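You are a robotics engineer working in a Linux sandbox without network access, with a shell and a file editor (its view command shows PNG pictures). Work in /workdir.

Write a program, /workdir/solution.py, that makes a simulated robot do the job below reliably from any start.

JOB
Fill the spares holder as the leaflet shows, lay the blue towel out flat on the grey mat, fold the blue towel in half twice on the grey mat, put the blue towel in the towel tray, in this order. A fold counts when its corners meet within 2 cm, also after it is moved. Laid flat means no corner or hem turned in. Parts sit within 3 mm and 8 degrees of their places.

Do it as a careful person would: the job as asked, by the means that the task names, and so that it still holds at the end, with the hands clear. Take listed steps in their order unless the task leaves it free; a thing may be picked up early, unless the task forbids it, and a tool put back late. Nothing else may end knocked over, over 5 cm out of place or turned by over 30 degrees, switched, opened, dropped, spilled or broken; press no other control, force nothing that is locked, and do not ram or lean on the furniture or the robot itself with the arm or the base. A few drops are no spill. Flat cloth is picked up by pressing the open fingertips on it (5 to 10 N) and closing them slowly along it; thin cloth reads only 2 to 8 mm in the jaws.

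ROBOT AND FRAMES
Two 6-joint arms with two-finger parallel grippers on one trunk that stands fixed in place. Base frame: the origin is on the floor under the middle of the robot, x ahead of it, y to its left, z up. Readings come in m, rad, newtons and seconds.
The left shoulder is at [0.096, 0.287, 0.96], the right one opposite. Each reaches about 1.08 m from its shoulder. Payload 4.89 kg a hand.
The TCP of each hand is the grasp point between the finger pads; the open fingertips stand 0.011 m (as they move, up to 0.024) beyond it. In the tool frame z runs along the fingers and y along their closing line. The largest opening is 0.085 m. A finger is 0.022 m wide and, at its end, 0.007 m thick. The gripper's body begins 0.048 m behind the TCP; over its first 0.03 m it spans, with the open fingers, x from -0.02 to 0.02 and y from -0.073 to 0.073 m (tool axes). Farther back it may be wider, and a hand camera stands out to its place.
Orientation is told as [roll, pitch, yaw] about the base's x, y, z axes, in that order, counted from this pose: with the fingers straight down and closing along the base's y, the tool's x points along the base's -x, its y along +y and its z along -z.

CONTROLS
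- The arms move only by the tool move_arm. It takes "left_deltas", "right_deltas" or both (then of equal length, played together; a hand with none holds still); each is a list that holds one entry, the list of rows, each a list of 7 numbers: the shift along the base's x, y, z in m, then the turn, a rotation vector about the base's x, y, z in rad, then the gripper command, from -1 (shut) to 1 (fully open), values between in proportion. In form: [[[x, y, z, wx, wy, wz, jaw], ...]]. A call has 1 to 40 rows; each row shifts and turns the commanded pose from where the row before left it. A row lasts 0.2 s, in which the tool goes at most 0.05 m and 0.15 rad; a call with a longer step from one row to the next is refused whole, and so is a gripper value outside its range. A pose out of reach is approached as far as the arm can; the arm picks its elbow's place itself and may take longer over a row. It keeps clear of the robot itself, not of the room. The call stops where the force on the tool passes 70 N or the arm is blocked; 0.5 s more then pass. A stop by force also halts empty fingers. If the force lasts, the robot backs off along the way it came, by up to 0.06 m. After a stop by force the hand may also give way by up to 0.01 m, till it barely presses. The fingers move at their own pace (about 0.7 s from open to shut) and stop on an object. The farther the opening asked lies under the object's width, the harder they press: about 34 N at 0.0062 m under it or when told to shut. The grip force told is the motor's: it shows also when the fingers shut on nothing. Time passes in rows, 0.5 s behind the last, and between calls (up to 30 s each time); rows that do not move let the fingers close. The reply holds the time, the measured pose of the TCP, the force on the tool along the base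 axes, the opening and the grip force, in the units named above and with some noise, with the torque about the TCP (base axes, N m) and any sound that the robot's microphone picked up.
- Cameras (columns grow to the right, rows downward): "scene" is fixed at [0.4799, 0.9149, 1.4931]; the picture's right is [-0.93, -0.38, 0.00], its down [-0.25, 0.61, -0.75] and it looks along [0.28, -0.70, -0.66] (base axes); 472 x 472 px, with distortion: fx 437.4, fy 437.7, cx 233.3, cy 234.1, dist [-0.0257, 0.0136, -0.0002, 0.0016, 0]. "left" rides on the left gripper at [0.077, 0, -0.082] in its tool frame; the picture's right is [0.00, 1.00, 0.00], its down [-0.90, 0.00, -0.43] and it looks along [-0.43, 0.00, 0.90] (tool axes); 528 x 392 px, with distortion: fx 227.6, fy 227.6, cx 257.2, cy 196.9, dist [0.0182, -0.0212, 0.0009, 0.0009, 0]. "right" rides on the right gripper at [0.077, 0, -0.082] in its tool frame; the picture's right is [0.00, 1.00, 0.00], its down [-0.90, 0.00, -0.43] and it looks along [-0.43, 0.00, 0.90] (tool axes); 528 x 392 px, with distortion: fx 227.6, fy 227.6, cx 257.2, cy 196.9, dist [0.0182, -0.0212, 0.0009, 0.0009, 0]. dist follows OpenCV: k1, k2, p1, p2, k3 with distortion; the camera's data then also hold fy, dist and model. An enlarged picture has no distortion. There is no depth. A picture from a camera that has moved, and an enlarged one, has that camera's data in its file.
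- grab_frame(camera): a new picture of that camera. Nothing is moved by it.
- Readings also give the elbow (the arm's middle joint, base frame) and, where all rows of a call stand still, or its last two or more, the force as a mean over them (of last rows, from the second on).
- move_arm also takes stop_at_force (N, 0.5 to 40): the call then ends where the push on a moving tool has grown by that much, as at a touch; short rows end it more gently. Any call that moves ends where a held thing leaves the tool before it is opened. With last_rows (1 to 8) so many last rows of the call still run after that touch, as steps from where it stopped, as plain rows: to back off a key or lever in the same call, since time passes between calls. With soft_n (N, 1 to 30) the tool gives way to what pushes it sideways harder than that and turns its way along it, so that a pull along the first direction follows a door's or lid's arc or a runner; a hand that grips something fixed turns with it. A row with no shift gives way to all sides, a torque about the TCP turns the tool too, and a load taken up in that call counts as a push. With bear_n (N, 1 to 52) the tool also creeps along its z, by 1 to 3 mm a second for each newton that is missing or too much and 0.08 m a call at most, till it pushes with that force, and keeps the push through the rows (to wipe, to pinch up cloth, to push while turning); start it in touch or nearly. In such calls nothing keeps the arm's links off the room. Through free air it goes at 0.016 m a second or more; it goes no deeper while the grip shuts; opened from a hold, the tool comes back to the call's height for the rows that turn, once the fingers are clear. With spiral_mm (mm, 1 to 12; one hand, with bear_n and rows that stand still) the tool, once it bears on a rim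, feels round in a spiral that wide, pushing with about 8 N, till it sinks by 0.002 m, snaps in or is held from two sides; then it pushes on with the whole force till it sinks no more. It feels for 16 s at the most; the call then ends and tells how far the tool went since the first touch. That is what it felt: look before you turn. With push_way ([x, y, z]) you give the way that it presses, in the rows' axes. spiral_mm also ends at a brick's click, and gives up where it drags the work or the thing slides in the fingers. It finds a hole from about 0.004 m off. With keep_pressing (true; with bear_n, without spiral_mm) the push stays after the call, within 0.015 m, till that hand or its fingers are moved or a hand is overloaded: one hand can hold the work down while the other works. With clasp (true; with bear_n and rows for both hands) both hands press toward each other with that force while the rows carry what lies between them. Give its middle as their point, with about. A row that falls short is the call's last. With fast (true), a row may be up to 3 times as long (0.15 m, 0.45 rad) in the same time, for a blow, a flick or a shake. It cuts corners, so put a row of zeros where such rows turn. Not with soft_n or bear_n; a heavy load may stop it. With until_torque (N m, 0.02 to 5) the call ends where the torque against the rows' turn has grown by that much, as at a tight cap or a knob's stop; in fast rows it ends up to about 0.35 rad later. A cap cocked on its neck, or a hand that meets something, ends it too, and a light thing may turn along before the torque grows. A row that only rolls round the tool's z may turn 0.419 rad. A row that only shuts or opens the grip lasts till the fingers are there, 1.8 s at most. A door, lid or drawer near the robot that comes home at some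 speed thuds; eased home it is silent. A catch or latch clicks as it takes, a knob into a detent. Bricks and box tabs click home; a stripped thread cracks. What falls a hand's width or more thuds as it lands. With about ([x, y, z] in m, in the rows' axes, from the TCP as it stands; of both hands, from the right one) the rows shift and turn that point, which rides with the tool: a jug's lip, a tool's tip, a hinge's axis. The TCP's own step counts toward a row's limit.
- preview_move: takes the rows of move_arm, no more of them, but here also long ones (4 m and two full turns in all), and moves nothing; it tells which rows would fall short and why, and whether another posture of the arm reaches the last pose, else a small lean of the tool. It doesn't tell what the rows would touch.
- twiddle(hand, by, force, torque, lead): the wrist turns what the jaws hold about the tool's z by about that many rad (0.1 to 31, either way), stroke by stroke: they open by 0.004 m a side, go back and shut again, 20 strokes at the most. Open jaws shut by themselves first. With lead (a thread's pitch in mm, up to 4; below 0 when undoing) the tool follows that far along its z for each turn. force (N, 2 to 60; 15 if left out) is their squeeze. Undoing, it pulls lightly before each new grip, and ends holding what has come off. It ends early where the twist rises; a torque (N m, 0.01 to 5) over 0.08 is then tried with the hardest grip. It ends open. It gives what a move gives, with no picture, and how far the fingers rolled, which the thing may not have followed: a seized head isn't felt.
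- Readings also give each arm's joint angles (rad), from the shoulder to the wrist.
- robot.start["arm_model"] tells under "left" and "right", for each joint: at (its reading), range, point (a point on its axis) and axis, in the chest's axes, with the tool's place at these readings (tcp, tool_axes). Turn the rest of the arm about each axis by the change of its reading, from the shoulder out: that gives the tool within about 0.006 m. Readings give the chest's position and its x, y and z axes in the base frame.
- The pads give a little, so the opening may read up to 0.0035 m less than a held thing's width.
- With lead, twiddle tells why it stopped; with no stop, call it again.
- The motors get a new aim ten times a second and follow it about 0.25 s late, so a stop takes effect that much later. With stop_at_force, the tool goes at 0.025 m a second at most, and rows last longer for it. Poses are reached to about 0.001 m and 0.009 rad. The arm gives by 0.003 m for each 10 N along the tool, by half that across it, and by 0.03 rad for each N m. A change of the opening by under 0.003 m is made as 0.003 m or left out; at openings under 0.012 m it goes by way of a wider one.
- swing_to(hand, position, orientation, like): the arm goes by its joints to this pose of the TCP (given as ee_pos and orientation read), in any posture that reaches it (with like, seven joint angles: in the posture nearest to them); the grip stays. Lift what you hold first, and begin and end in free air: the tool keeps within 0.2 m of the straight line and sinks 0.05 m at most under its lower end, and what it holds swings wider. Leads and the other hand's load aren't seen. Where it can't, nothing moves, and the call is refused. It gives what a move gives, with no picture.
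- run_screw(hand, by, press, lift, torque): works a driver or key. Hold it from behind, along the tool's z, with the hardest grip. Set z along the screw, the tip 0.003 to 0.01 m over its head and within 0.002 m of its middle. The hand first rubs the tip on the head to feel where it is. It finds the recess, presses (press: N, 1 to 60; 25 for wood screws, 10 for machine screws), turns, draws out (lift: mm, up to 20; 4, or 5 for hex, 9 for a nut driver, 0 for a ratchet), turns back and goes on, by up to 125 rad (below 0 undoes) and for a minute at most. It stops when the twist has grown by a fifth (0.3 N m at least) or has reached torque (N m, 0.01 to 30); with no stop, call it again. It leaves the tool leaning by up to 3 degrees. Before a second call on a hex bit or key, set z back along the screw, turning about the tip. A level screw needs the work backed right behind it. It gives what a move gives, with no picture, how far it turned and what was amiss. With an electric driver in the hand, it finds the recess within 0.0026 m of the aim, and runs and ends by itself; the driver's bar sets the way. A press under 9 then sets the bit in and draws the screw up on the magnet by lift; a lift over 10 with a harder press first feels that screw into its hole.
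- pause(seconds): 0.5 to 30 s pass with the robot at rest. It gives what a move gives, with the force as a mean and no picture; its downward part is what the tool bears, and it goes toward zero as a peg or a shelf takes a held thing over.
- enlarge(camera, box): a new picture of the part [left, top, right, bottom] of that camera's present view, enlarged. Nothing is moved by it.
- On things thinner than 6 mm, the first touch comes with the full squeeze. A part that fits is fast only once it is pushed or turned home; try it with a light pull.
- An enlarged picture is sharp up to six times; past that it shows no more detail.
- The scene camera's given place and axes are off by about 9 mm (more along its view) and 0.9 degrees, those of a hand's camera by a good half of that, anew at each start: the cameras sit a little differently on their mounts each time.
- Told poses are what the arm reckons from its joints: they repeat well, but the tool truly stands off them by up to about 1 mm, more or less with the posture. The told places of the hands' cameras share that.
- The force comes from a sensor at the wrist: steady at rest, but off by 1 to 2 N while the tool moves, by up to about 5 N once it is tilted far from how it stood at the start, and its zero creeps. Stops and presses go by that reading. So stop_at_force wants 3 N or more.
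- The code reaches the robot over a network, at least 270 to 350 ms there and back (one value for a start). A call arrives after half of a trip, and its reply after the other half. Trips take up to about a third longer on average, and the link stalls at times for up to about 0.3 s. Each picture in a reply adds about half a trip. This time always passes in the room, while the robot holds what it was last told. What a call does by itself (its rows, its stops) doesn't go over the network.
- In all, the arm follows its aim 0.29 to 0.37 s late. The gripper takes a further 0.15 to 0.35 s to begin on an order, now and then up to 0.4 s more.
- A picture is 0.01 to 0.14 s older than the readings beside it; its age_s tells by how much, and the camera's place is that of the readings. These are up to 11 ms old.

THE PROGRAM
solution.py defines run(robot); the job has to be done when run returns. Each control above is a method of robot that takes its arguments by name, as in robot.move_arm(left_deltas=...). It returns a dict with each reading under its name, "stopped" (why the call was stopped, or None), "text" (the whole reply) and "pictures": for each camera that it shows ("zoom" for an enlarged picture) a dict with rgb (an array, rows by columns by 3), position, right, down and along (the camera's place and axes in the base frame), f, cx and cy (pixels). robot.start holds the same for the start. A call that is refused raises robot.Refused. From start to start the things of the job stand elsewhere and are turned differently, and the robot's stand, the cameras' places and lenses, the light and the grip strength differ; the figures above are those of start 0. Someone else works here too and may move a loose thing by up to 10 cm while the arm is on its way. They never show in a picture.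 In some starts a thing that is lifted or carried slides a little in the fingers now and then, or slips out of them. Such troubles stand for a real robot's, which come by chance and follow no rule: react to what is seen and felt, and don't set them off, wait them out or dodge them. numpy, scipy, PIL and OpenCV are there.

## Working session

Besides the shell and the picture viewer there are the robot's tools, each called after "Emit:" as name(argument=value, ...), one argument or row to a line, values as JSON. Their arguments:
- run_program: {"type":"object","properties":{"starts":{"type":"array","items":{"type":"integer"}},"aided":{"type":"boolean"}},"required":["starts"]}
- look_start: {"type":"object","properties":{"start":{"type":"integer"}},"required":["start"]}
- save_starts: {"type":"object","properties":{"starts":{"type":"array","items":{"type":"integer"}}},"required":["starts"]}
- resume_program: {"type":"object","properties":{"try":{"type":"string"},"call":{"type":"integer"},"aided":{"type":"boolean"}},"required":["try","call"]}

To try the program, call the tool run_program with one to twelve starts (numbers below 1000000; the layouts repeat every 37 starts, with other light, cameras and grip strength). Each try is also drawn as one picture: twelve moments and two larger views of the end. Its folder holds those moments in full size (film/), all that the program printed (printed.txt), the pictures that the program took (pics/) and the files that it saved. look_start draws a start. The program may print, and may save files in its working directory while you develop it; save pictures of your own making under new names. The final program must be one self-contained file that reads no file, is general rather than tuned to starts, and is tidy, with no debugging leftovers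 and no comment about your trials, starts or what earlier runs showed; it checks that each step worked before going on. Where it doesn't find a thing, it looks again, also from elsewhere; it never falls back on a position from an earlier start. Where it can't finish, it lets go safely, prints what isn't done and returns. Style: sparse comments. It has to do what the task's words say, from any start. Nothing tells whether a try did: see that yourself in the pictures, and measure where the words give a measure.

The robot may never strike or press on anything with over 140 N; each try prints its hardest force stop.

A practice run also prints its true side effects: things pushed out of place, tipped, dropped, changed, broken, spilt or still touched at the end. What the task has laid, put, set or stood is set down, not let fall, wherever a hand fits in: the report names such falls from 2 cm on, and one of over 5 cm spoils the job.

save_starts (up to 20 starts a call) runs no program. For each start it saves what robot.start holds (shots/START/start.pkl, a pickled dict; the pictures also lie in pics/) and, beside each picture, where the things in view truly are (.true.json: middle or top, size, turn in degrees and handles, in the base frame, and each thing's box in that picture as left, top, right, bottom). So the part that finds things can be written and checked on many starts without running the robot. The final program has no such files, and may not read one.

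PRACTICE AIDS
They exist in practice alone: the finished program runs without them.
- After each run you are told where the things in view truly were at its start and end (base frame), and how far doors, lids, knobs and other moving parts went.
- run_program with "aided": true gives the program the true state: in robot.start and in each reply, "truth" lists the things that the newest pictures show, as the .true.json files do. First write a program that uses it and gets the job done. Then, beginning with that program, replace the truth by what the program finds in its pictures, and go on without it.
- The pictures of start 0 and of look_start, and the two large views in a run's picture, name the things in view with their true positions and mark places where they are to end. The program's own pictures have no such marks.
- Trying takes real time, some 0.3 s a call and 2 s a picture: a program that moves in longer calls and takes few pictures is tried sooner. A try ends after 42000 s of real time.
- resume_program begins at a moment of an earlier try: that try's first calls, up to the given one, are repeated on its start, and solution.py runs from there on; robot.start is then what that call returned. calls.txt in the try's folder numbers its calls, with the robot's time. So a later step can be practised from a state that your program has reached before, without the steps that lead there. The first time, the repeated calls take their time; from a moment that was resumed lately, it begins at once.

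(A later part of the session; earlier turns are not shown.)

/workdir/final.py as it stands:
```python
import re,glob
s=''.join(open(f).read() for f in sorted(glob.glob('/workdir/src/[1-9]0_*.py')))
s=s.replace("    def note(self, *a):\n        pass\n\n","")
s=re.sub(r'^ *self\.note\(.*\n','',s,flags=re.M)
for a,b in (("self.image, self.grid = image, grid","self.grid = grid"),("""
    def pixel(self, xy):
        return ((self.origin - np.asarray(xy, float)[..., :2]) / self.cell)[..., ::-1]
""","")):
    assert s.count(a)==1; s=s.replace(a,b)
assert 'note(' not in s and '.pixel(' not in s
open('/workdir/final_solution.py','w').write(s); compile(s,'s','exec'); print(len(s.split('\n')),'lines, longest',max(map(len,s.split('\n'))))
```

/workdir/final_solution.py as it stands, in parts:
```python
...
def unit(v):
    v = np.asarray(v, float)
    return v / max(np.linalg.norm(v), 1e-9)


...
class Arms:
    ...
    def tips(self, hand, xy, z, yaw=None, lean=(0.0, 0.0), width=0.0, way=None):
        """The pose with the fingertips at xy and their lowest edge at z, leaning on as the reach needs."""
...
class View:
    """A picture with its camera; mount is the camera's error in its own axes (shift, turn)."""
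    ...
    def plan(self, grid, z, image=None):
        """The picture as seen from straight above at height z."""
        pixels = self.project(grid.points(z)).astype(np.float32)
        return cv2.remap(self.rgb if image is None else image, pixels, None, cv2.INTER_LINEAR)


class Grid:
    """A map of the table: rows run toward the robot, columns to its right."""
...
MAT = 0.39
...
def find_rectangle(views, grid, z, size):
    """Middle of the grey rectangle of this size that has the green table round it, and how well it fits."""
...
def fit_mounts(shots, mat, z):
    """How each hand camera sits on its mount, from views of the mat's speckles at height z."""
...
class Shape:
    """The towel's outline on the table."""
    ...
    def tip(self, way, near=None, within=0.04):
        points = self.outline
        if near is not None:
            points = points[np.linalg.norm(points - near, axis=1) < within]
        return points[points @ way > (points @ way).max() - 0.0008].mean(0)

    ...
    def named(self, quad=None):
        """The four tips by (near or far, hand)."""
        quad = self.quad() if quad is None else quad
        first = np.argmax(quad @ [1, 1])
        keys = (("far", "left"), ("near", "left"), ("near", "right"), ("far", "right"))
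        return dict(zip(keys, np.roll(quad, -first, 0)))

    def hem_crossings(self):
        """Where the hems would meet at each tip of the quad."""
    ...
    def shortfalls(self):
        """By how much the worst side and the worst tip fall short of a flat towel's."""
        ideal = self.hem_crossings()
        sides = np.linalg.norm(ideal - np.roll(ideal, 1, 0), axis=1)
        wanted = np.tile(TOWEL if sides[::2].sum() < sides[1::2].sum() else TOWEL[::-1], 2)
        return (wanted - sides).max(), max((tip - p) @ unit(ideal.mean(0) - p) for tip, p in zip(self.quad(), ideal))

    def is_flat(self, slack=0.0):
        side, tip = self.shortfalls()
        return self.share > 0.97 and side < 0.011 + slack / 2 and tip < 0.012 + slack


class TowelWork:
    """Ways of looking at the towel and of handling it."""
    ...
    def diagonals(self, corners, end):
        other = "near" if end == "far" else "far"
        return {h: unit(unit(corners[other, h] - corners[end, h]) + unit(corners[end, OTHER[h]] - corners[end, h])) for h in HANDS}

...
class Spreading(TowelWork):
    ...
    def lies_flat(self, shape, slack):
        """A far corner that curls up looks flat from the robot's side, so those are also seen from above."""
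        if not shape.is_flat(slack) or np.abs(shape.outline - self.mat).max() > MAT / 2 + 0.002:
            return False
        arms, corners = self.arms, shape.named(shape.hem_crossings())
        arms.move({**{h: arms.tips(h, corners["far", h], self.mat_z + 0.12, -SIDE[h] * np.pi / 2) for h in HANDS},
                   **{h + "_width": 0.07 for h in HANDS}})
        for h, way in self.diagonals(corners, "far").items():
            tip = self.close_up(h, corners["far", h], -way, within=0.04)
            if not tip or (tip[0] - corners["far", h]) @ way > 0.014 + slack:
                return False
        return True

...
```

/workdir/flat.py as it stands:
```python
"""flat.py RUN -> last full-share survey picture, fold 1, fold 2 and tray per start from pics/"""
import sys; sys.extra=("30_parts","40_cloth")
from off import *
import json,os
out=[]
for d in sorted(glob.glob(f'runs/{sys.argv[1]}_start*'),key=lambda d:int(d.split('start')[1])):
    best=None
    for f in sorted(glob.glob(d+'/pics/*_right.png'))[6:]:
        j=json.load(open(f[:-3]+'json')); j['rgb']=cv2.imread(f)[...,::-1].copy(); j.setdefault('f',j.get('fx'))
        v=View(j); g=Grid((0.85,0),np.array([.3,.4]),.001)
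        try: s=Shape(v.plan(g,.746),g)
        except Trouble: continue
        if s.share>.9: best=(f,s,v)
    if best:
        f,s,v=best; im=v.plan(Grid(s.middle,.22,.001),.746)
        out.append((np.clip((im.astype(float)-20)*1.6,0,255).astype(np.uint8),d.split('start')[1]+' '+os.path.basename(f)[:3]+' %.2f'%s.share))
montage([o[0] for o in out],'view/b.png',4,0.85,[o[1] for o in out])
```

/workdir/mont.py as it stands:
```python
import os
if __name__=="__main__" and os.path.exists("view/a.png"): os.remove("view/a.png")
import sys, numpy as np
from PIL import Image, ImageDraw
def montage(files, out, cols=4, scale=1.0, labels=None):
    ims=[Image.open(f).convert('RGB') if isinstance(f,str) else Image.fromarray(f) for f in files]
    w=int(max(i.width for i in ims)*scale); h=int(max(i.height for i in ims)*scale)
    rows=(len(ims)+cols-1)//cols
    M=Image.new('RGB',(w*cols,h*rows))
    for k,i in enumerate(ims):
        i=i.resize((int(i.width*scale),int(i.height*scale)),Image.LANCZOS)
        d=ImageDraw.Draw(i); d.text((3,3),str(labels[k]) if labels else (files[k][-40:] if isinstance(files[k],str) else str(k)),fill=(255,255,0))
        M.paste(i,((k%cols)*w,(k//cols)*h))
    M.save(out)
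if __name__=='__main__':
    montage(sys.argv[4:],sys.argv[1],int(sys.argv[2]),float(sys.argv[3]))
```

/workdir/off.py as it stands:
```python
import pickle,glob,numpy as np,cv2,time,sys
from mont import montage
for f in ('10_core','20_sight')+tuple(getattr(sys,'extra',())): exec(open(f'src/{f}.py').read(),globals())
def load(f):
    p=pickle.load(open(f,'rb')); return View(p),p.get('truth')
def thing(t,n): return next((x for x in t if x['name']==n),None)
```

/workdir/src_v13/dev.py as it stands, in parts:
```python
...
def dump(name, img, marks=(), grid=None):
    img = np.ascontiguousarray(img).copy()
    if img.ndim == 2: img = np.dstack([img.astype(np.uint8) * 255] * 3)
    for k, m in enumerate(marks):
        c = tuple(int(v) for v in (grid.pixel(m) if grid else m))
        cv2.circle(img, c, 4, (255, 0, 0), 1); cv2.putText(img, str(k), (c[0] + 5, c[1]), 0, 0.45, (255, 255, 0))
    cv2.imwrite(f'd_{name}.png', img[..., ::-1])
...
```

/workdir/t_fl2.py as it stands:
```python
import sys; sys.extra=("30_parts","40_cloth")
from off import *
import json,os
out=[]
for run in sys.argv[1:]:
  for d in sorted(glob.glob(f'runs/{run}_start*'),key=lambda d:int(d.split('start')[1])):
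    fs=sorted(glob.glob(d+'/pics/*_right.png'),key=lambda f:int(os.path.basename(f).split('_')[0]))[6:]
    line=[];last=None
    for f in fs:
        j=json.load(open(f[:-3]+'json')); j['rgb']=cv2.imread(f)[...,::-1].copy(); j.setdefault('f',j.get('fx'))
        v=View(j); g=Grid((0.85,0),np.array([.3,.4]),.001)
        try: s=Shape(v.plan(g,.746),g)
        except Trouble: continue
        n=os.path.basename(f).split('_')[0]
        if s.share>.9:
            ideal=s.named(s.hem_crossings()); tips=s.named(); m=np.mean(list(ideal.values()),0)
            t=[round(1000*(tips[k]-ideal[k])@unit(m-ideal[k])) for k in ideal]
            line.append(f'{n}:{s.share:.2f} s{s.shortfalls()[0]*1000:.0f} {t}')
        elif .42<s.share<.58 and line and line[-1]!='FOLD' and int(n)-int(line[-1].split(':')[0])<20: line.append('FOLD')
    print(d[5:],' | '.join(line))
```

```bash
cd /workdir && cat > t_fl3.py <<'E'
import sys; sys.extra=("30_parts","40_cloth")
from off import *
import json,os
from multiprocessing import Pool
def vw(f,m=None):
    j=json.load(open(f[:-3]+'json')); j['rgb']=cv2.imread(f)[...,::-1].copy(); j.setdefault('f',j.get('fx')); return View(j,m)
def num(f): return int(os.path.basename(f).split('_')[0])
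def one(d):
    fs=sorted(glob.glob(d+'/pics/*.png'),key=num)
    cal=[f for f in fs if num(f)>0 and 'zoom' not in f and 'scene' not in f][:10]
    shots=[(f.split('_')[-1][:-4],vw(f)) for f in cal]
    mat=find_rectangle([v for _,v in shots[:2]],Grid((0.85,0),np.array([.45,.55]),.002),.744,np.array([MAT,MAT]))[0]
    M=fit_mounts(shots,mat,.744); res=[]
    for f in fs:
        n=num(f)
        if n<100 or not f.endswith('right.png'): continue
        zs=[f'{d}/pics/{n+k:03d}_zoom.png' for k in (2,3)]
        if not all(map(os.path.exists,zs)): continue
        g=Grid(mat+[.02,-.17],np.array([.29,.5]),.001); v=vw(f,M['right'])
        try: s=Shape(v.plan(g,.746),g)
        except Trouble: continue
        if s.share<.9: continue
        ideal=s.named(s.hem_crossings()); tips=s.named(); m=np.mean(list(ideal.values()),0)
        t=[round(1000*(tips[k]-ideal[k])@unit(m-ideal[k]),1) for k in ideal]; cl=[]; ims=[]
        for z,(h,way) in zip(zs,TowelWork.diagonals(None,ideal,'far').items()):
            c=ideal['far',h]; gg=Grid(c,.06,.0005); im=vw(z,M[h]).plan(gg,.746); sh=Shape(im,gg)
            cl.append(round(1000*(sh.tip(-way,c,.04)-c)@way,1)); ims.append(im)
        res.append((d[9:],n,round(s.share,3),round(s.shortfalls()[0]*1000,1),[float(x) for x in t],[float(x) for x in cl],ims))
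    return res
ds=[d for run in sys.argv[1:] for d in sorted(glob.glob(f'runs/{run}_start*'),key=lambda d:int(d.split('start')[1]))]
R=sum(Pool(4).map(one,ds),[])
for r in R: print(*r[:6])
pickle.dump(R,open('/tmp/fl3.pkl','wb'))
E
python3 t_fl3.py 043 044 045
```

```text
start65 243 1.006 4.2 [-1.5, 0.4, 3.4, 2.0] [-0.6, 0.3]
start66 258 1.015 2.8 [-3.0, 2.0, 3.0, 1.0] [11.4, -1.7]
start69 351 1.0 4.3 [3.6, 1.0, 7.0, 5.2] [9.9, 3.8]
start70 244 1.013 0.4 [2.5, 2.9, 5.4, 0.6] [5.0, -1.5]
start71 251 1.016 -0.0 [-2.1, 5.7, 4.5, 3.0] [0.1, 0.0]
start73 241 1.015 2.4 [-3.5, 2.7, 2.7, -0.4] [3.3, -1.5]
start74 250 1.014 -0.7 [4.2, 4.1, 5.2, 4.2] [-0.0, 2.5]
start75 250 1.012 -0.1 [-4.8, 5.1, 1.9, 2.6] [-0.7, 0.7]
start76 249 1.008 -0.0 [0.9, 0.7, 4.8, 2.4] [1.5, 1.1]
start78 597 1.005 0.9 [0.9, 2.1, 2.8, 1.7] [2.8, 1.7]
start80 300 1.01 0.5 [3.4, 1.9, 0.0, 3.9] [-0.8, 1.4]
start81 313 1.017 3.9 [-2.7, 5.5, 3.3, -2.5] [-2.5, 6.8]
start84 304 1.003 2.0 [6.6, 1.5, 10.0, 1.6] [2.4, -1.0]
start85 261 0.998 3.8 [4.5, 1.3, 7.5, 1.3] [0.6, -1.7]
start86 253 1.004 4.7 [0.9, 9.0, 2.5, 1.4] [2.9, 1.1]
start87 248 1.017 -0.0 [3.1, 5.6, 4.4, 0.3] [1.4, -0.3]
start88 248 1.023 0.4 [1.2, 2.0, 3.1, 5.2] [3.2, 3.9]
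start88 478 1.016 0.4 [0.5, 1.4, 1.0, 11.3] [1.1, 15.9]
start88 501 1.018 1.2 [0.3, 1.3, 7.7, 1.0] [-0.0, -1.4]
start89 363 1.009 1.3 [-0.8, 3.2, 1.5, 2.6] [5.3, -0.0]
start90 241 1.02 -1.7 [-3.4, 4.3, 6.4, 1.9] [3.9, -0.4]
start91 650 1.002 3.7 [-2.0, 5.4, 1.3, 5.0] [8.7, 4.9]
start91 1206 1.008 0.9 [10.8, 5.1, 3.8, 6.6] [13.1, 3.9]
start93 252 1.016 -0.4 [0.2, 1.7, 5.9, 2.7] [1.2, 1.4]
start94 252 1.008 2.1 [2.6, 0.7, 3.3, -0.4] [1.4, -1.4]
start95 251 1.018 -2.1 [5.0, 5.3, 6.3, 3.1] [0.4, 0.7]
start96 261 1.015 3.0 [-2.7, 2.4, 2.1, 3.0] [2.5, 0.7]
start99 249 1.017 2.0 [-0.3, 2.7, 5.7, 1.6] [-3.3, 3.2]
start100 623 1.004 8.4 [-2.6, 8.8, 1.5, 3.1] [2.4, 5.0]
start100 958 1.003 7.4 [2.5, 2.9, 11.4, 2.2] [3.7, -0.1]
```

```bash
cd /workdir && cp solution.py sol_045.py && sed -i 's/and tip < 0.012 + slack/and tip < 0.01 + slack/; s/@ way > 0.014 + slack/@ way > 0.012 + slack/' src/40_cloth.py && python3 final.py && cp final_solution.py solution.py && diff sol_045.py solution.py; python3 -c "import solution"
```

```text
1685 lines, longest 140
1047c1047
<         return self.share > 0.97 and side < 0.011 + slack / 2 and tip < 0.012 + slack
---
>         return self.share > 0.97 and side < 0.011 + slack / 2 and tip < 0.01 + slack
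1460c1460
<             if not tip or (tip[0] - corners["far", h]) @ way > 0.014 + slack:
---
>             if not tip or (tip[0] - corners["far", h]) @ way > 0.012 + slack:
```

Emit:
run_program(
  starts=[101,102,103,104,105,106,107,108,109,110,111,112],
)

```text
start 101: the program ran to its end; ended at 2943 s after 1218 calls; force stops 0; side effects: none; picture: runs/046_start101/film.png
truly, at the start (base frame, m): wide torch cup middle [0.642, 0.45, 0.764], turned 142.0 degrees; wide torch cup middle [0.764, 0.37, 0.764], turned 87.0 degrees; gas lens middle [0.72, 0.276, 0.762], turned -7.0 degrees; gas lens middle [0.707, 0.326, 0.762], turned -80.0 degrees; gas lens middle [0.829, 0.563, 0.762], turned -120.0 degrees; small torch cup middle [0.812, 0.365, 0.763], turned 52.0 degrees; small torch cup middle [0.701, 0.235, 0.763], turned 115.0 degrees; small torch cup middle [0.814, 0.252, 0.763], turned 65.0 degrees; torch back cap middle [0.653, 0.294, 0.761], turned -37.0 degrees; torch back cap middle [0.659, 0.374, 0.761], turned 58.0 degrees; blue towel middle [0.704, -0.356, 0.757], its own corners [[0.682, -0.364, 0.741], [0.655, -0.425, 0.766], [0.665, -0.352, 0.786], [0.784, -0.27, 0.741]], 24% lying open; grey mat top [0.821, 0.0, 0.744], turned -90.0 degrees; towel tray top [0.971, -0.345, 0.744], turned -90.0 degrees; towel tray middle [0.971, -0.345, 0.755], turned -90.0 degrees
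truly, at the end (base frame, m): wide torch cup middle [0.895, 0.374, 0.769], turned 86.0 degrees; wide torch cup middle [0.895, 0.422, 0.769], turned 92.0 degrees; gas lens middle [0.895, 0.246, 0.767], turned -29.0 degrees; gas lens middle [0.895, 0.287, 0.767], turned -78.0 degrees; gas lens middle [0.895, 0.329, 0.767], turned -136.0 degrees; small torch cup middle [0.847, 0.334, 0.769], turned 51.0 degrees; small torch cup middle [0.848, 0.422, 0.769], turned 124.0 degrees; small torch cup middle [0.847, 0.378, 0.769], turned 75.0 degrees; torch back cap middle [0.848, 0.289, 0.766], turned -34.0 degrees; torch back cap middle [0.848, 0.246, 0.766], turned 50.0 degrees; blue towel middle [0.973, -0.349, 0.749], its own corners [[0.892, -0.288, 0.745], [0.905, -0.286, 0.755], [0.9, -0.281, 0.754], [0.895, -0.283, 0.745]], 26% lying open; grey mat top [0.821, 0.0, 0.744], turned -90.0 degrees; towel tray top [0.971, -0.345, 0.744], turned -90.0 degrees
Starting over, because the towel's corners don't meet.
Starting over, because no corner of the towel was found.
Starting over, because the towel slipped from the right hand.
Starting over, because the hands would get in each other's way.
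Starting over, because the overhanging corners would not be picked up.
Starting over, because the towel slipped from the right hand.
Starting over, because the towel slipped from the left hand.
Starting over, because the towel's corners don't meet.
The job is done.

start 102: the program ran to its end; ended at 1579 s after 626 calls; force stops 0; side effects: none; picture: runs/046_start102/film.png
truly, at the start (base frame, m): wide torch cup middle [0.722, 0.424, 0.764], turned -14.0 degrees; wide torch cup middle [0.671, 0.111, 0.764], turned 36.0 degrees; gas lens middle [0.692, 0.291, 0.762], turned -81.0 degrees; gas lens middle [0.85, 0.417, 0.762], turned -165.0 degrees; gas lens middle [0.703, 0.185, 0.762], turned -57.0 degrees; small torch cup middle [0.799, 0.166, 0.763], turned -12.0 degrees; small torch cup middle [0.735, 0.324, 0.763], turned 115.0 degrees; small torch cup middle [0.905, 0.108, 0.763], turned 158.0 degrees; torch back cap middle [0.788, 0.242, 0.761], turned 12.0 degrees; torch back cap middle [0.756, 0.264, 0.761], turned 84.0 degrees; blue towel middle [0.796, -0.504, 0.757], its own corners [[0.765, -0.509, 0.741], [0.76, -0.588, 0.764], [0.869, -0.526, 0.757], [0.884, -0.418, 0.741]], 32% lying open; grey mat top [0.871, -0.1, 0.744], turned -90.0 degrees; towel tray top [1.021, -0.445, 0.744], turned -90.0 degrees
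truly, at the end (base frame, m): wide torch cup middle [0.945, 0.274, 0.769], turned -72.0 degrees; wide torch cup middle [0.944, 0.322, 0.769], turned 57.0 degrees; gas lens middle [0.945, 0.188, 0.767], turned -74.0 degrees; gas lens middle [0.946, 0.23, 0.767], turned -167.0 degrees; gas lens middle [0.945, 0.145, 0.767], turned -45.0 degrees; small torch cup middle [0.897, 0.322, 0.769], turned 1.0 degrees; small torch cup middle [0.897, 0.278, 0.769], turned 114.0 degrees; small torch cup middle [0.898, 0.235, 0.769], turned 176.0 degrees; torch back cap middle [0.898, 0.146, 0.766], turned 8.0 degrees; torch back cap middle [0.897, 0.189, 0.766], turned 82.0 degrees; blue towel middle [1.029, -0.448, 0.749], its own corners [[0.962, -0.384, 0.747], [0.954, -0.378, 0.75], [0.956, -0.375, 0.753], [0.959, -0.383, 0.745]], 26% lying open; grey mat top [0.871, -0.1, 0.744], turned -90.0 degrees; towel tray top [1.021, -0.445, 0.744], turned -90.0 degrees
Starting over, because the towel's corners don't meet.
Starting over, because the towel's corners don't meet.
The job is done.

start 103: the program ran to its end; ended at 650 s after 283 calls; force stops 0; side effects: none; picture: runs/046_start103/film.png
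truly, at the start (base frame, m): wide torch cup middle [0.718, 0.184, 0.764], turned 169.0 degrees; wide torch cup middle [0.757, 0.463, 0.764], turned 100.0 degrees; gas lens middle [0.83, 0.196, 0.762], turned -177.0 degrees; gas lens middle [0.797, 0.303, 0.762], turned 120.0 degrees; gas lens middle [0.822, 0.356, 0.762], turned 119.0 degrees; small torch cup middle [0.83, 0.249, 0.763], turned -108.0 degrees; small torch cup middle [0.693, 0.474, 0.763], turned -107.0 degrees; small torch cup middle [0.759, 0.383, 0.763], turned 158.0 degrees; torch back cap middle [0.76, 0.179, 0.761], turned -104.0 degrees; torch back cap middle [0.723, 0.306, 0.761], turned 64.0 degrees; blue towel middle [0.776, -0.404, 0.756], its own corners [[0.757, -0.41, 0.741], [0.725, -0.465, 0.747], [0.757, -0.391, 0.786], [0.866, -0.32, 0.741]], 26% lying open; grey mat top [0.871, -0.05, 0.744], turned -90.0 degrees; towel tray top [1.024, -0.377, 0.744], turned -89.0 degrees
truly, at the end (base frame, m): wide torch cup middle [0.946, 0.325, 0.769], turned 134.0 degrees; wide torch cup middle [0.945, 0.372, 0.769], turned 95.0 degrees; gas lens middle [0.945, 0.196, 0.767], turned -159.0 degrees; gas lens middle [0.945, 0.237, 0.767], turned 127.0 degrees; gas lens middle [0.945, 0.28, 0.767], turned 124.0 degrees; small torch cup middle [0.898, 0.329, 0.769], turned -102.0 degrees; small torch cup middle [0.898, 0.373, 0.769], turned -114.0 degrees; small torch cup middle [0.898, 0.284, 0.769], turned 163.0 degrees; torch back cap middle [0.897, 0.24, 0.766], turned -97.0 degrees; torch back cap middle [0.898, 0.196, 0.766], turned 59.0 degrees; blue towel middle [1.028, -0.389, 0.748], its own corners [[0.955, -0.325, 0.754], [0.952, -0.324, 0.747], [0.954, -0.324, 0.749], [0.953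, -0.322, 0.751]], 25% lying open; grey mat top [0.871, -0.05, 0.744], turned -90.0 degrees; towel tray top [1.024, -0.377, 0.744], turned -89.0 degrees
The job is done.

start 104: the program ran to its end; ended at 808 s after 330 calls; force stops 0; side effects: none; picture: runs/046_start104/film.png
truly, at the start (base frame, m): wide torch cup middle [0.76, 0.397, 0.764], turned -13.0 degrees; wide torch cup middle [0.737, 0.557, 0.764], turned 160.0 degrees; gas lens middle [0.615, 0.272, 0.762], turned -29.0 degrees; gas lens middle [0.787, 0.533, 0.762], turned -50.0 degrees; gas lens middle [0.733, 0.308, 0.762], turned 157.0 degrees; small torch cup middle [0.728, 0.266, 0.763], turned -46.0 degrees; small torch cup middle [0.655, 0.226, 0.763], turned -81.0 degrees; small torch cup middle [0.765, 0.22, 0.763], turned -82.0 degrees; torch back cap middle [0.693, 0.327, 0.761], turned 86.0 degrees; torch back cap middle [0.634, 0.36, 0.761], turned 93.0 degrees; blue towel middle [0.74, -0.369, 0.756], its own corners [[0.711, -0.368, 0.741], [0.678, -0.431, 0.769], [0.695, -0.398, 0.762], [0.838, -0.286, 0.741]], 30% lying open; grey mat top [0.821, 0.0, 0.744], turned -90.0 degrees; towel tray top [0.971, -0.345, 0.744], turned -90.0 degrees
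truly, at the end (base frame, m): wide torch cup middle [0.896, 0.423, 0.769], turned -11.0 degrees; wide torch cup middle [0.896, 0.375, 0.769], turned 94.0 degrees; gas lens middle [0.895, 0.288, 0.767], turned -12.0 degrees; gas lens middle [0.896, 0.33, 0.767], turned -48.0 degrees; gas lens middle [0.895, 0.245, 0.767], turned -139.0 degrees; small torch cup middle [0.848, 0.423, 0.769], turned -33.0 degrees; small torch cup middle [0.847, 0.335, 0.769], turned -68.0 degrees; small torch cup middle [0.848, 0.379, 0.768], turned -68.0 degrees; torch back cap middle [0.848, 0.246, 0.766], turned 83.0 degrees; torch back cap middle [0.847, 0.29, 0.766], turned 91.0 degrees; blue towel middle [0.963, -0.342, 0.748], its own corners [[0.887, -0.28, 0.752], [0.888, -0.28, 0.745], [0.888, -0.278, 0.747], [0.885, -0.277, 0.748]], 26% lying open; grey mat top [0.821, 0.0, 0.744], turned -90.0 degrees; towel tray top [0.971, -0.345, 0.744], turned -90.0 degrees
The job is done.

start 105: the program ran to its end; ended at 694 s after 283 calls; force stops 0; side effects: none; picture: runs/046_start105/film.png
truly, at the start (base frame, m): wide torch cup middle [0.957, 0.56, 0.764], turned 154.0 degrees; wide torch cup middle [0.742, 0.35, 0.764], turned -159.0 degrees; gas lens middle [0.742, 0.503, 0.762], turned 112.0 degrees; gas lens middle [0.804, 0.375, 0.762], turned -148.0 degrees; gas lens middle [0.712, 0.43, 0.762], turned -144.0 degrees; small torch cup middle [0.863, 0.302, 0.763], turned -42.0 degrees; small torch cup middle [0.685, 0.376, 0.763], turned -150.0 degrees; small torch cup middle [0.791, 0.6, 0.763], turned 63.0 degrees; torch back cap middle [0.684, 0.523, 0.761], turned -146.0 degrees; torch back cap middle [0.793, 0.472, 0.761],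 turned 102.0 degrees; blue towel middle [0.772, -0.263, 0.76], its own corners [[0.753, -0.272, 0.742], [0.714, -0.302, 0.762], [0.715, -0.309, 0.762], [0.84, -0.168, 0.741]], 22% lying open; grey mat top [0.871, 0.05, 0.744], turned -90.0 degrees; towel tray top [1.022, -0.281, 0.744], turned -91.0 degrees
truly, at the end (base frame, m): wide torch cup middle [0.945, 0.424, 0.769], turned -152.0 degrees; wide torch cup middle [0.946, 0.473, 0.769], turned -148.0 degrees; gas lens middle [0.944, 0.338, 0.767], turned 101.0 degrees; gas lens middle [0.946, 0.379, 0.767], turned -142.0 degrees; gas lens middle [0.946, 0.296, 0.767], turned -146.0 degrees; small torch cup middle [0.898, 0.385, 0.769], turned -35.0 degrees; small torch cup middle [0.897, 0.472, 0.768], turned -143.0 degrees; small torch cup middle [0.897, 0.428, 0.769], turned 50.0 degrees; torch back cap middle [0.897, 0.295, 0.766], turned -164.0 degrees; torch back cap middle [0.897, 0.339, 0.766], turned 92.0 degrees; blue towel middle [1.012, -0.28, 0.748], its own corners [[0.943, -0.215, 0.758], [0.936, -0.216, 0.745], [0.937, -0.215, 0.746], [0.939, -0.213, 0.749]], 26% lying open; grey mat top [0.871, 0.05, 0.744], turned -90.0 degrees; towel tray top [1.022, -0.281, 0.744], turned -91.0 degrees
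The job is done.

start 106: the program ran to its end; ended at 764 s after 298 calls; force stops 0; side effects: none; picture: runs/046_start106/film.png
truly, at the start (base frame, m): wide torch cup middle [0.778, 0.564, 0.764], turned 172.0 degrees; wide torch cup middle [0.777, 0.421, 0.764], turned 109.0 degrees; gas lens middle [0.829, 0.484, 0.762], turned 169.0 degrees; gas lens middle [0.853, 0.345, 0.762], turned -65.0 degrees; gas lens middle [0.715, 0.372, 0.762], turned 42.0 degrees; small torch cup middle [0.76, 0.502, 0.763], turned -77.0 degrees; small torch cup middle [0.797, 0.367, 0.763], turned 117.0 degrees; small torch cup middle [0.701, 0.437, 0.763], turned -66.0 degrees; torch back cap middle [0.918, 0.608, 0.761], turned 151.0 degrees; torch back cap middle [0.665, 0.321, 0.761], turned 85.0 degrees; blue towel middle [0.749, -0.28, 0.759], its own corners [[0.732, -0.286, 0.741], [0.709, -0.332, 0.764], [0.684, -0.33, 0.754], [0.817, -0.191, 0.741]], 22% lying open; grey mat top [0.871, 0.1, 0.744], turned -90.0 degrees; towel tray top [1.021, -0.245, 0.744], turned -90.0 degrees
truly, at the end (base frame, m): wide torch cup middle [0.946, 0.475, 0.769], turned -145.0 degrees; wide torch cup middle [0.946, 0.523, 0.769], turned 114.0 degrees; gas lens middle [0.946, 0.387, 0.767], turned 168.0 degrees; gas lens middle [0.946, 0.43, 0.767], turned -56.0 degrees; gas lens middle [0.946, 0.346, 0.767], turned 43.0 degrees; small torch cup middle [0.897, 0.522, 0.769], turned -76.0 degrees; small torch cup middle [0.897, 0.434, 0.769], turned 123.0 degrees; small torch cup middle [0.897, 0.478, 0.769], turned -63.0 degrees; torch back cap middle [0.898, 0.346, 0.766], turned 134.0 degrees; torch back cap middle [0.897, 0.389, 0.766],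 turned 93.0 degrees; blue towel middle [1.019, -0.236, 0.749], its own corners [[0.946, -0.171, 0.755], [0.949, -0.17, 0.748], [0.949, -0.168, 0.751], [0.947, -0.166, 0.752]], 26% lying open; grey mat top [0.871, 0.1, 0.744], turned -90.0 degrees; towel tray top [1.021, -0.245, 0.744], turned -90.0 degrees
Looking at the parts again, because the wide cup is not in the fingers.
The job is done.

start 107: the program ran to its end; ended at 701 s after 287 calls; force stops 0; side effects: none; picture: runs/046_start107/film.png
truly, at the start (base frame, m): wide torch cup middle [0.644, 0.374, 0.764], turned 70.0 degrees; wide torch cup middle [0.653, 0.275, 0.764], turned -24.0 degrees; gas lens middle [0.758, 0.315, 0.762], turned 154.0 degrees; gas lens middle [0.644, 0.424, 0.762], turned 100.0 degrees; gas lens middle [0.715, 0.488, 0.762], turned -3.0 degrees; small torch cup middle [0.793, 0.473, 0.763], turned 167.0 degrees; small torch cup middle [0.776, 0.231, 0.763], turned -15.0 degrees; small torch cup middle [0.688, 0.365, 0.763], turned -5.0 degrees; torch back cap middle [0.772, 0.516, 0.761], turned 101.0 degrees; torch back cap middle [0.833, 0.503, 0.761], turned -165.0 degrees; blue towel middle [0.709, -0.347, 0.759], its own corners [[0.693, -0.345, 0.741], [0.662, -0.405, 0.758], [0.664, -0.397, 0.758], [0.78, -0.264, 0.741]], 23% lying open; grey mat top [0.821, 0.0, 0.744], turned -90.0 degrees; towel tray top [0.971, -0.345, 0.744], turned -90.0 degrees
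truly, at the end (base frame, m): wide torch cup middle [0.895, 0.374, 0.769], turned 62.0 degrees; wide torch cup middle [0.894, 0.422, 0.769], turned -10.0 degrees; gas lens middle [0.895, 0.288, 0.767], turned 152.0 degrees; gas lens middle [0.895, 0.245, 0.767], turned 101.0 degrees; gas lens middle [0.895, 0.33, 0.767], turned -12.0 degrees; small torch cup middle [0.848, 0.334, 0.769], turned 158.0 degrees; small torch cup middle [0.847, 0.378, 0.769], turned -3.0 degrees; small torch cup middle [0.847, 0.422, 0.769], turned 1.0 degrees; torch back cap middle [0.848, 0.246, 0.766], turned 81.0 degrees; torch back cap middle [0.847, 0.289, 0.766], turned 179.0 degrees; blue towel middle [0.982, -0.351, 0.748], its own corners [[0.912, -0.286, 0.753], [0.907, -0.28, 0.745], [0.91, -0.282, 0.75], [0.911, -0.284, 0.752]], 26% lying open; grey mat top [0.821, 0.0, 0.744], turned -90.0 degrees; towel tray top [0.971, -0.345, 0.744], turned -90.0 degrees
The job is done.

start 108: the program ran to its end; ended at 662 s after 278 calls; force stops 0; side effects: none; picture: runs/046_start108/film.png
truly, at the start (base frame, m): wide torch cup middle [0.742, 0.286, 0.764], turned 20.0 degrees; wide torch cup middle [0.712, 0.344, 0.764], turned 139.0 degrees; gas lens middle [0.691, 0.402, 0.762], turned 136.0 degrees; gas lens middle [0.956, 0.431, 0.762], turned -115.0 degrees; gas lens middle [0.833, 0.211, 0.762], turned 76.0 degrees; small torch cup middle [0.761, 0.396, 0.763], turned 139.0 degrees; small torch cup middle [0.81, 0.281, 0.763], turned -160.0 degrees; small torch cup middle [0.687, 0.227, 0.763], turned 37.0 degrees; torch back cap middle [0.787, 0.181, 0.761], turned 93.0 degrees; torch back cap middle [0.801, 0.378, 0.761], turned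 -53.0 degrees; blue towel middle [0.757, -0.44, 0.756], its own corners [[0.728, -0.437, 0.746], [0.701, -0.506, 0.743], [0.713, -0.455, 0.762], [0.882, -0.45, 0.741]], 29% lying open; grey mat top [0.871, -0.05, 0.744], turned -90.0 degrees; towel tray top [1.021, -0.395, 0.744], turned -90.0 degrees
truly, at the end (base frame, m): wide torch cup middle [0.946, 0.325, 0.769], turned -24.0 degrees; wide torch cup middle [0.946, 0.373, 0.769], turned 143.0 degrees; gas lens middle [0.946, 0.279, 0.767], turned 141.0 degrees; gas lens middle [0.945, 0.237, 0.767], turned -113.0 degrees; gas lens middle [0.945, 0.196, 0.767], turned 94.0 degrees; small torch cup middle [0.897, 0.372, 0.769], turned 139.0 degrees; small torch cup middle [0.898, 0.285, 0.769], turned -148.0 degrees; small torch cup middle [0.898, 0.329, 0.769], turned 49.0 degrees; torch back cap middle [0.897, 0.195, 0.766], turned 96.0 degrees; torch back cap middle [0.897, 0.239, 0.766], turned -62.0 degrees; blue towel middle [1.03, -0.408, 0.748], its own corners [[0.953, -0.348, 0.754], [0.95, -0.346, 0.745], [0.951, -0.343, 0.746], [0.952, -0.345, 0.75]], 26% lying open; grey mat top [0.871, -0.05, 0.744], turned -90.0 degrees; towel tray top [1.021, -0.395, 0.744], turned -90.0 degrees
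The job is done.

start 109: the program ran to its end; ended at 761 s after 296 calls; force stops 0; side effects: none; picture: runs/046_start109/film.png
truly, at the start (base frame, m): wide torch cup middle [0.643, 0.444, 0.764], turned -110.0 degrees; wide torch cup middle [0.648, 0.369, 0.764], turned -161.0 degrees; gas lens middle [0.78, 0.238, 0.762], turned -68.0 degrees; gas lens middle [0.699, 0.448, 0.762], turned 117.0 degrees; gas lens middle [0.69, 0.308, 0.762], turned -113.0 degrees; small torch cup middle [0.768, 0.31, 0.763], turned -6.0 degrees; small torch cup middle [0.718, 0.265, 0.763], turned 2.0 degrees; small torch cup middle [0.654, 0.254, 0.763], turned 96.0 degrees; torch back cap middle [0.712, 0.539, 0.761], turned 32.0 degrees; torch back cap middle [0.827, 0.525, 0.761], turned 29.0 degrees; blue towel middle [0.718, -0.321, 0.757], its own corners [[0.695, -0.319, 0.741], [0.667, -0.388, 0.764], [0.673, -0.339, 0.784], [0.823, -0.237, 0.741]], 27% lying open; grey mat top [0.821, 0.0, 0.744], turned -90.0 degrees; towel tray top [0.971, -0.345, 0.744], turned -90.0 degrees
truly, at the end (base frame, m): wide torch cup middle [0.895, 0.375, 0.769], turned -166.0 degrees; wide torch cup middle [0.896, 0.423, 0.769], turned -155.0 degrees; gas lens middle [0.896, 0.33, 0.767], turned -54.0 degrees; gas lens middle [0.895, 0.246, 0.767], turned 134.0 degrees; gas lens middle [0.895, 0.287, 0.767], turned -108.0 degrees; small torch cup middle [0.847, 0.334, 0.769], turned -2.0 degrees; small torch cup middle [0.847, 0.378, 0.769], turned 12.0 degrees; small torch cup middle [0.847, 0.422, 0.769], turned 112.0 degrees; torch back cap middle [0.848, 0.289, 0.766], turned 12.0 degrees; torch back cap middle [0.848, 0.246, 0.766],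 turned 9.0 degrees; blue towel middle [0.99, -0.353, 0.749], its own corners [[0.921, -0.28, 0.748], [0.922, -0.281, 0.747], [0.922, -0.281, 0.745], [0.921, -0.287, 0.757]], 25% lying open; grey mat top [0.821, 0.0, 0.744], turned -90.0 degrees; towel tray top [0.971, -0.345, 0.744], turned -90.0 degrees
The job is done.

start 110: the program ran to its end; ended at 666 s after 281 calls; force stops 0; side effects: none; picture: runs/046_start110/film.png
truly, at the start (base frame, m): wide torch cup middle [0.769, 0.514, 0.764], turned -99.0 degrees; wide torch cup middle [0.776, 0.229, 0.764], turned 134.0 degrees; gas lens middle [0.752, 0.31, 0.762], turned 134.0 degrees; gas lens middle [0.83, 0.511, 0.762], turned 175.0 degrees; gas lens middle [0.693, 0.236, 0.762], turned 120.0 degrees; small torch cup middle [0.65, 0.242, 0.763], turned -31.0 degrees; small torch cup middle [0.718, 0.384, 0.763], turned 135.0 degrees; small torch cup middle [0.797, 0.373, 0.763], turned -158.0 degrees; torch back cap middle [0.759, 0.383, 0.761], turned -87.0 degrees; torch back cap middle [0.664, 0.423, 0.761], turned 131.0 degrees; blue towel middle [0.71, -0.34, 0.757], its own corners [[0.691, -0.356, 0.741], [0.703, -0.423, 0.768], [0.689, -0.376, 0.775], [0.754, -0.224, 0.741]], 29% lying open; grey mat top [0.821, 0.0, 0.744], turned -90.0 degrees; towel tray top [0.971, -0.345, 0.744], turned -90.0 degrees; towel tray middle [0.971, -0.345, 0.755], turned -90.0 degrees
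truly, at the end (base frame, m): wide torch cup middle [0.895, 0.374, 0.769], turned -157.0 degrees; wide torch cup middle [0.896, 0.422, 0.769], turned 149.0 degrees; gas lens middle [0.895, 0.287, 0.767], turned 139.0 degrees; gas lens middle [0.896, 0.329, 0.767], turned 167.0 degrees; gas lens middle [0.896, 0.245, 0.767], turned 135.0 degrees; small torch cup middle [0.847, 0.423, 0.769], turned -11.0 degrees; small torch cup middle [0.847, 0.334, 0.769], turned 133.0 degrees; small torch cup middle [0.847, 0.378, 0.769], turned -156.0 degrees; torch back cap middle [0.847, 0.289, 0.766], turned -93.0 degrees; torch back cap middle [0.848, 0.246, 0.766], turned 118.0 degrees; blue towel middle [0.974, -0.345, 0.748], its own corners [[0.901, -0.28, 0.751], [0.9, -0.275, 0.745], [0.903, -0.277, 0.747], [0.902, -0.279, 0.748]], 26% lying open; grey mat top [0.821, 0.0, 0.744], turned -90.0 degrees; towel tray top [0.971, -0.345, 0.744], turned -90.0 degrees
The job is done.

start 111: the program ran to its end; ended at 712 s after 283 calls; force stops 0; side effects: none; picture: runs/046_start111/film.png
truly, at the start (base frame, m): wide torch cup middle [0.666, 0.402, 0.764], turned 11.0 degrees; wide torch cup middle [0.659, 0.323, 0.764], turned 62.0 degrees; gas lens middle [0.743, 0.4, 0.762], turned 86.0 degrees; gas lens middle [0.719, 0.33, 0.762], turned -175.0 degrees; gas lens middle [0.798, 0.434, 0.762], turned 9.0 degrees; small torch cup middle [0.718, 0.489, 0.763], turned -177.0 degrees; small torch cup middle [0.7, 0.529, 0.763], turned 128.0 degrees; small torch cup middle [0.787, 0.355, 0.763], turned -32.0 degrees; torch back cap middle [0.81, 0.651, 0.761], turned -124.0 degrees; torch back cap middle [0.682, 0.608, 0.761], turned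 102.0 degrees; blue towel middle [0.715, -0.252, 0.758], its own corners [[0.69, -0.246, 0.741], [0.642, -0.311, 0.773], [0.665, -0.296, 0.772], [0.811, -0.191, 0.741]], 26% lying open; grey mat top [0.821, 0.1, 0.744], turned -90.0 degrees; towel tray top [0.971, -0.245, 0.744], turned -90.0 degrees
truly, at the end (base frame, m): wide torch cup middle [0.895, 0.474, 0.769], turned 65.0 degrees; wide torch cup middle [0.895, 0.524, 0.769], turned 79.0 degrees; gas lens middle [0.895, 0.387, 0.767], turned 88.0 degrees; gas lens middle [0.896, 0.345, 0.767], turned -178.0 degrees; gas lens middle [0.896, 0.429, 0.767], turned 12.0 degrees; small torch cup middle [0.847, 0.434, 0.769], turned 178.0 degrees; small torch cup middle [0.848, 0.479, 0.769], turned 113.0 degrees; small torch cup middle [0.848, 0.523, 0.769], turned -20.0 degrees; torch back cap middle [0.847, 0.345, 0.766], turned -146.0 degrees; torch back cap middle [0.848, 0.39, 0.766], turned 83.0 degrees; blue towel middle [0.978, -0.24, 0.748], its own corners [[0.904, -0.169, 0.752], [0.906, -0.178, 0.745], [0.909, -0.178, 0.747], [0.9, -0.173, 0.746]], 27% lying open; grey mat top [0.821, 0.1, 0.744], turned -90.0 degrees; towel tray top [0.971, -0.245, 0.744], turned -90.0 degrees
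The job is done.

start 112: the program ran to its end; ended at 707 s after 281 calls; force stops 0; side effects: none; picture: runs/046_start112/film.png
truly, at the start (base frame, m): wide torch cup middle [0.852, 0.4, 0.764], turned 67.0 degrees; wide torch cup middle [0.722, 0.393, 0.764], turned 57.0 degrees; gas lens middle [0.736, 0.456, 0.762], turned 146.0 degrees; gas lens middle [0.787, 0.414, 0.762], turned -144.0 degrees; gas lens middle [0.733, 0.592, 0.762], turned -129.0 degrees; small torch cup middle [0.798, 0.487, 0.763], turned -155.0 degrees; small torch cup middle [0.705, 0.335, 0.763], turned -107.0 degrees; small torch cup middle [0.808, 0.338, 0.763], turned -169.0 degrees; torch back cap middle [0.764, 0.343, 0.761], turned 23.0 degrees; torch back cap middle [0.684, 0.545, 0.761], turned 102.0 degrees; blue towel middle [0.762, -0.237, 0.755], its own corners [[0.732, -0.249, 0.741], [0.699, -0.292, 0.762], [0.716, -0.276, 0.753], [0.849, -0.139, 0.741]], 28% lying open; grey mat top [0.871, 0.1, 0.744], turned -90.0 degrees; towel tray top [1.021, -0.245, 0.744], turned -90.0 degrees
truly, at the end (base frame, m): wide torch cup middle [0.946, 0.523, 0.769], turned 76.0 degrees; wide torch cup middle [0.945, 0.474, 0.769], turned 109.0 degrees; gas lens middle [0.946, 0.345, 0.767], turned 143.0 degrees; gas lens middle [0.945, 0.429, 0.767], turned -139.0 degrees; gas lens middle [0.946, 0.387, 0.767], turned -142.0 degrees; small torch cup middle [0.897, 0.434, 0.769], turned -159.0 degrees; small torch cup middle [0.898, 0.523, 0.769], turned -92.0 degrees; small torch cup middle [0.897, 0.478, 0.769], turned -158.0 degrees; torch back cap middle [0.897, 0.389, 0.766], turned 27.0 degrees; torch back cap middle [0.898, 0.346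, 0.766], turned 85.0 degrees; blue towel middle [1.004, -0.247, 0.748], its own corners [[0.919, -0.197, 0.757], [0.919, -0.199, 0.745], [0.92, -0.2, 0.747], [0.918, -0.193, 0.752]], 26% lying open; grey mat top [0.871, 0.1, 0.744], turned -90.0 degrees; towel tray top [1.021, -0.245, 0.744], turned -90.0 degrees
The job is done.
```

```bash
cd /workdir && cmp solution.py runs/046_start101/solution.py && echo "solution.py is the file that ran"
python3 - <<'E'
import numpy as np, itertools
C={101:[[0.892,-0.288,0.745],[0.905,-0.286,0.755],[0.9,-0.281,0.754],[0.895,-0.283,0.745]],
102:[[0.962,-0.384,0.747],[0.954,-0.378,0.75],[0.956,-0.375,0.753],[0.959,-0.383,0.745]],
103:[[0.955,-0.325,0.754],[0.952,-0.324,0.747],[0.954,-0.324,0.749],[0.953,-0.322,0.751]],
104:[[0.887,-0.28,0.752],[0.888,-0.28,0.745],[0.888,-0.278,0.747],[0.885,-0.277,0.748]],
105:[[0.943,-0.215,0.758],[0.936,-0.216,0.745],[0.937,-0.215,0.746],[0.939,-0.213,0.749]],
106:[[0.946,-0.171,0.755],[0.949,-0.17,0.748],[0.949,-0.168,0.751],[0.947,-0.166,0.752]],
107:[[0.912,-0.286,0.753],[0.907,-0.28,0.745],[0.91,-0.282,0.75],[0.911,-0.284,0.752]],
108:[[0.953,-0.348,0.754],[0.95,-0.346,0.745],[0.951,-0.343,0.746],[0.952,-0.345,0.75]],
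109:[[0.921,-0.28,0.748],[0.922,-0.281,0.747],[0.922,-0.281,0.745],[0.921,-0.287,0.757]],
110:[[0.901,-0.28,0.751],[0.9,-0.275,0.745],[0.903,-0.277,0.747],[0.902,-0.279,0.748]],
111:[[0.904,-0.169,0.752],[0.906,-0.178,0.745],[0.909,-0.178,0.747],[0.9,-0.173,0.746]],
112:[[0.919,-0.197,0.757],[0.919,-0.199,0.745],[0.92,-0.2,0.747],[0.918,-0.193,0.752]]}
print({s:round(1000*max(float(np.linalg.norm(np.subtract(a,b))) for a,b in itertools.combinations(c,2)),1) for s,c in C.items()})
E
sed -i "s#sorted(glob.glob(d+'/pics/\*_right.png'))\[6:\]#sorted(glob.glob(d+'/pics/*_right.png'),key=lambda f:int(os.path.basename(f).split('_')[0]))[6:]#; s#os.path.basename(f)\[:3\]#os.path.basename(f).split('_')[0]#" flat.py
python3 flat.py 046; python3 t_fl2.py 046
```

```text
solution.py is the file that ran
{101: 16.5, 102: 12.4, 103: 7.7, 104: 7.1, 105: 14.8, 106: 7.7, 107: 11.2, 108: 9.7, 109: 13.5, 110: 7.9, 111: 11.6, 112: 12.2}
046_start101 229:0.94 s11 [0, 2, 1, 27] | 235:0.95 s10 [0, 14, -1, 30] | 250:0.97 s7 [-2, 6, 4, 3] | 259:0.98 s6 [-3, 2, 4, 3] | 267:0.98 s4 [-2, 10, 10, 3] | 282:0.97 s7 [-2, 3, 2, -2] | 290:0.98 s7 [-2, 9, 2, -2] | 307:0.97 s8 [4, 3, 3, 4] | FOLD | 948:0.91 s19 [3, 1, 12, 23] | 954:0.91 s19 [2, 1, 9, 27] | 959:0.93 s14 [4, 6, 5, 30] | 973:0.96 s12 [-1, 0, 10, 4] | 980:0.95 s11 [0, 4, 19, 7] | 985:0.94 s13 [-3, 7, 14, 2] | 999:0.96 s11 [3, 3, 3, 6] | 1008:0.96 s10 [2, 3, 3, 14] | 1013:0.95 s11 [3, 6, 4, 10] | 1029:0.96 s10 [1, 1, 18, 4] | 1035:0.97 s11 [0, 0, 7, 3] | FOLD | 1173:0.93 s17 [0, 9, 6, 11] | 1190:0.96 s8 [9, 6, 10, 1] | 1198:0.97 s5 [10, 7, 7, 1] | 1203:0.97 s5 [9, 8, 8, 1] | 1217:0.97 s8 [4, 1, 2, 7] | FOLD
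046_start102 229:0.97 s5 [10, 6, 1, 28] | 235:0.97 s3 [5, 13, 3, 29] | 251:0.99 s3 [-3, 1, 6, 1] | FOLD | 376:0.97 s27 [-8, 2, 2, 20] | 381:0.97 s9 [-4, 4, 5, 36] | 396:0.99 s4 [4, 0, 2, 1] | FOLD | 594:0.97 s11 [-1, 2, -4, 20] | 599:0.98 s8 [-2, 7, -3, 19] | 613:0.99 s10 [3, 3, 9, -4] | FOLD
046_start103 230:0.97 s6 [8, 2, 2, 31] | 235:0.98 s3 [6, 4, 3, 32] | 251:1.00 s5 [-5, 3, 5, 2] | FOLD
046_start104 231:1.04 s-1 [1, 0, 2, 23] | 236:0.95 s31 [6, 16, -2, 28] | 254:0.92 s31 [0, 3, 2, -2] | 259:0.92 s31 [-3, 9, 9, 3] | 275:1.07 s-6 [3, 1, 2, -2] | 283:0.99 s18 [3, 1, 4, -1] | 303:1.06 s-8 [2, 2, 3, 2] | FOLD
046_start105 231:1.00 s1 [-3, 1, 2, 31] | 236:1.02 s-2 [-5, 3, 10, 27] | 252:1.03 s-1 [5, 3, 6, -2] | FOLD
046_start106 250:0.99 s4 [8, 2, 2, 24] | 266:1.01 s2 [3, 3, 6, 6] | FOLD
046_start107 228:1.02 s-0 [11, 10, 2, 26] | 235:1.03 s-4 [9, 3, 2, 28] | 240:1.04 s-5 [10, 5, 3, 31] | 255:1.05 s-5 [-2, 4, 7, 1] | FOLD
046_start108 225:1.04 s-3 [3, 2, 3, 32] | 230:1.04 s-5 [-1, 9, 1, 31] | 246:1.06 s-7 [-3, 2, 4, 6] | FOLD
046_start109 220:0.91 s48 [-4, 4, 3, 30] | 242:1.02 s-1 [-3, 2, 7, 3] | 250:1.02 s1 [-3, 7, 11, 3] | 266:1.02 s-1 [0, 3, 2, 2] | FOLD
046_start110 228:0.98 s2 [-5, 1, 1, 28] | 233:0.99 s7 [-8, 4, 2, 29] | 249:1.00 s4 [1, 3, 4, 0] | FOLD
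046_start111 228:0.97 s7 [1, 4, 1, 30] | 234:0.99 s4 [1, 4, 1, 27] | 249:1.00 s2 [3, 4, 4, 3] | FOLD
046_start112 228:0.97 s20 [-7, 0, 6, 18] | 233:0.99 s1 [3, 3, 7, 16] | 249:1.00 s3 [1, 4, 5, 1] | FOLD
```

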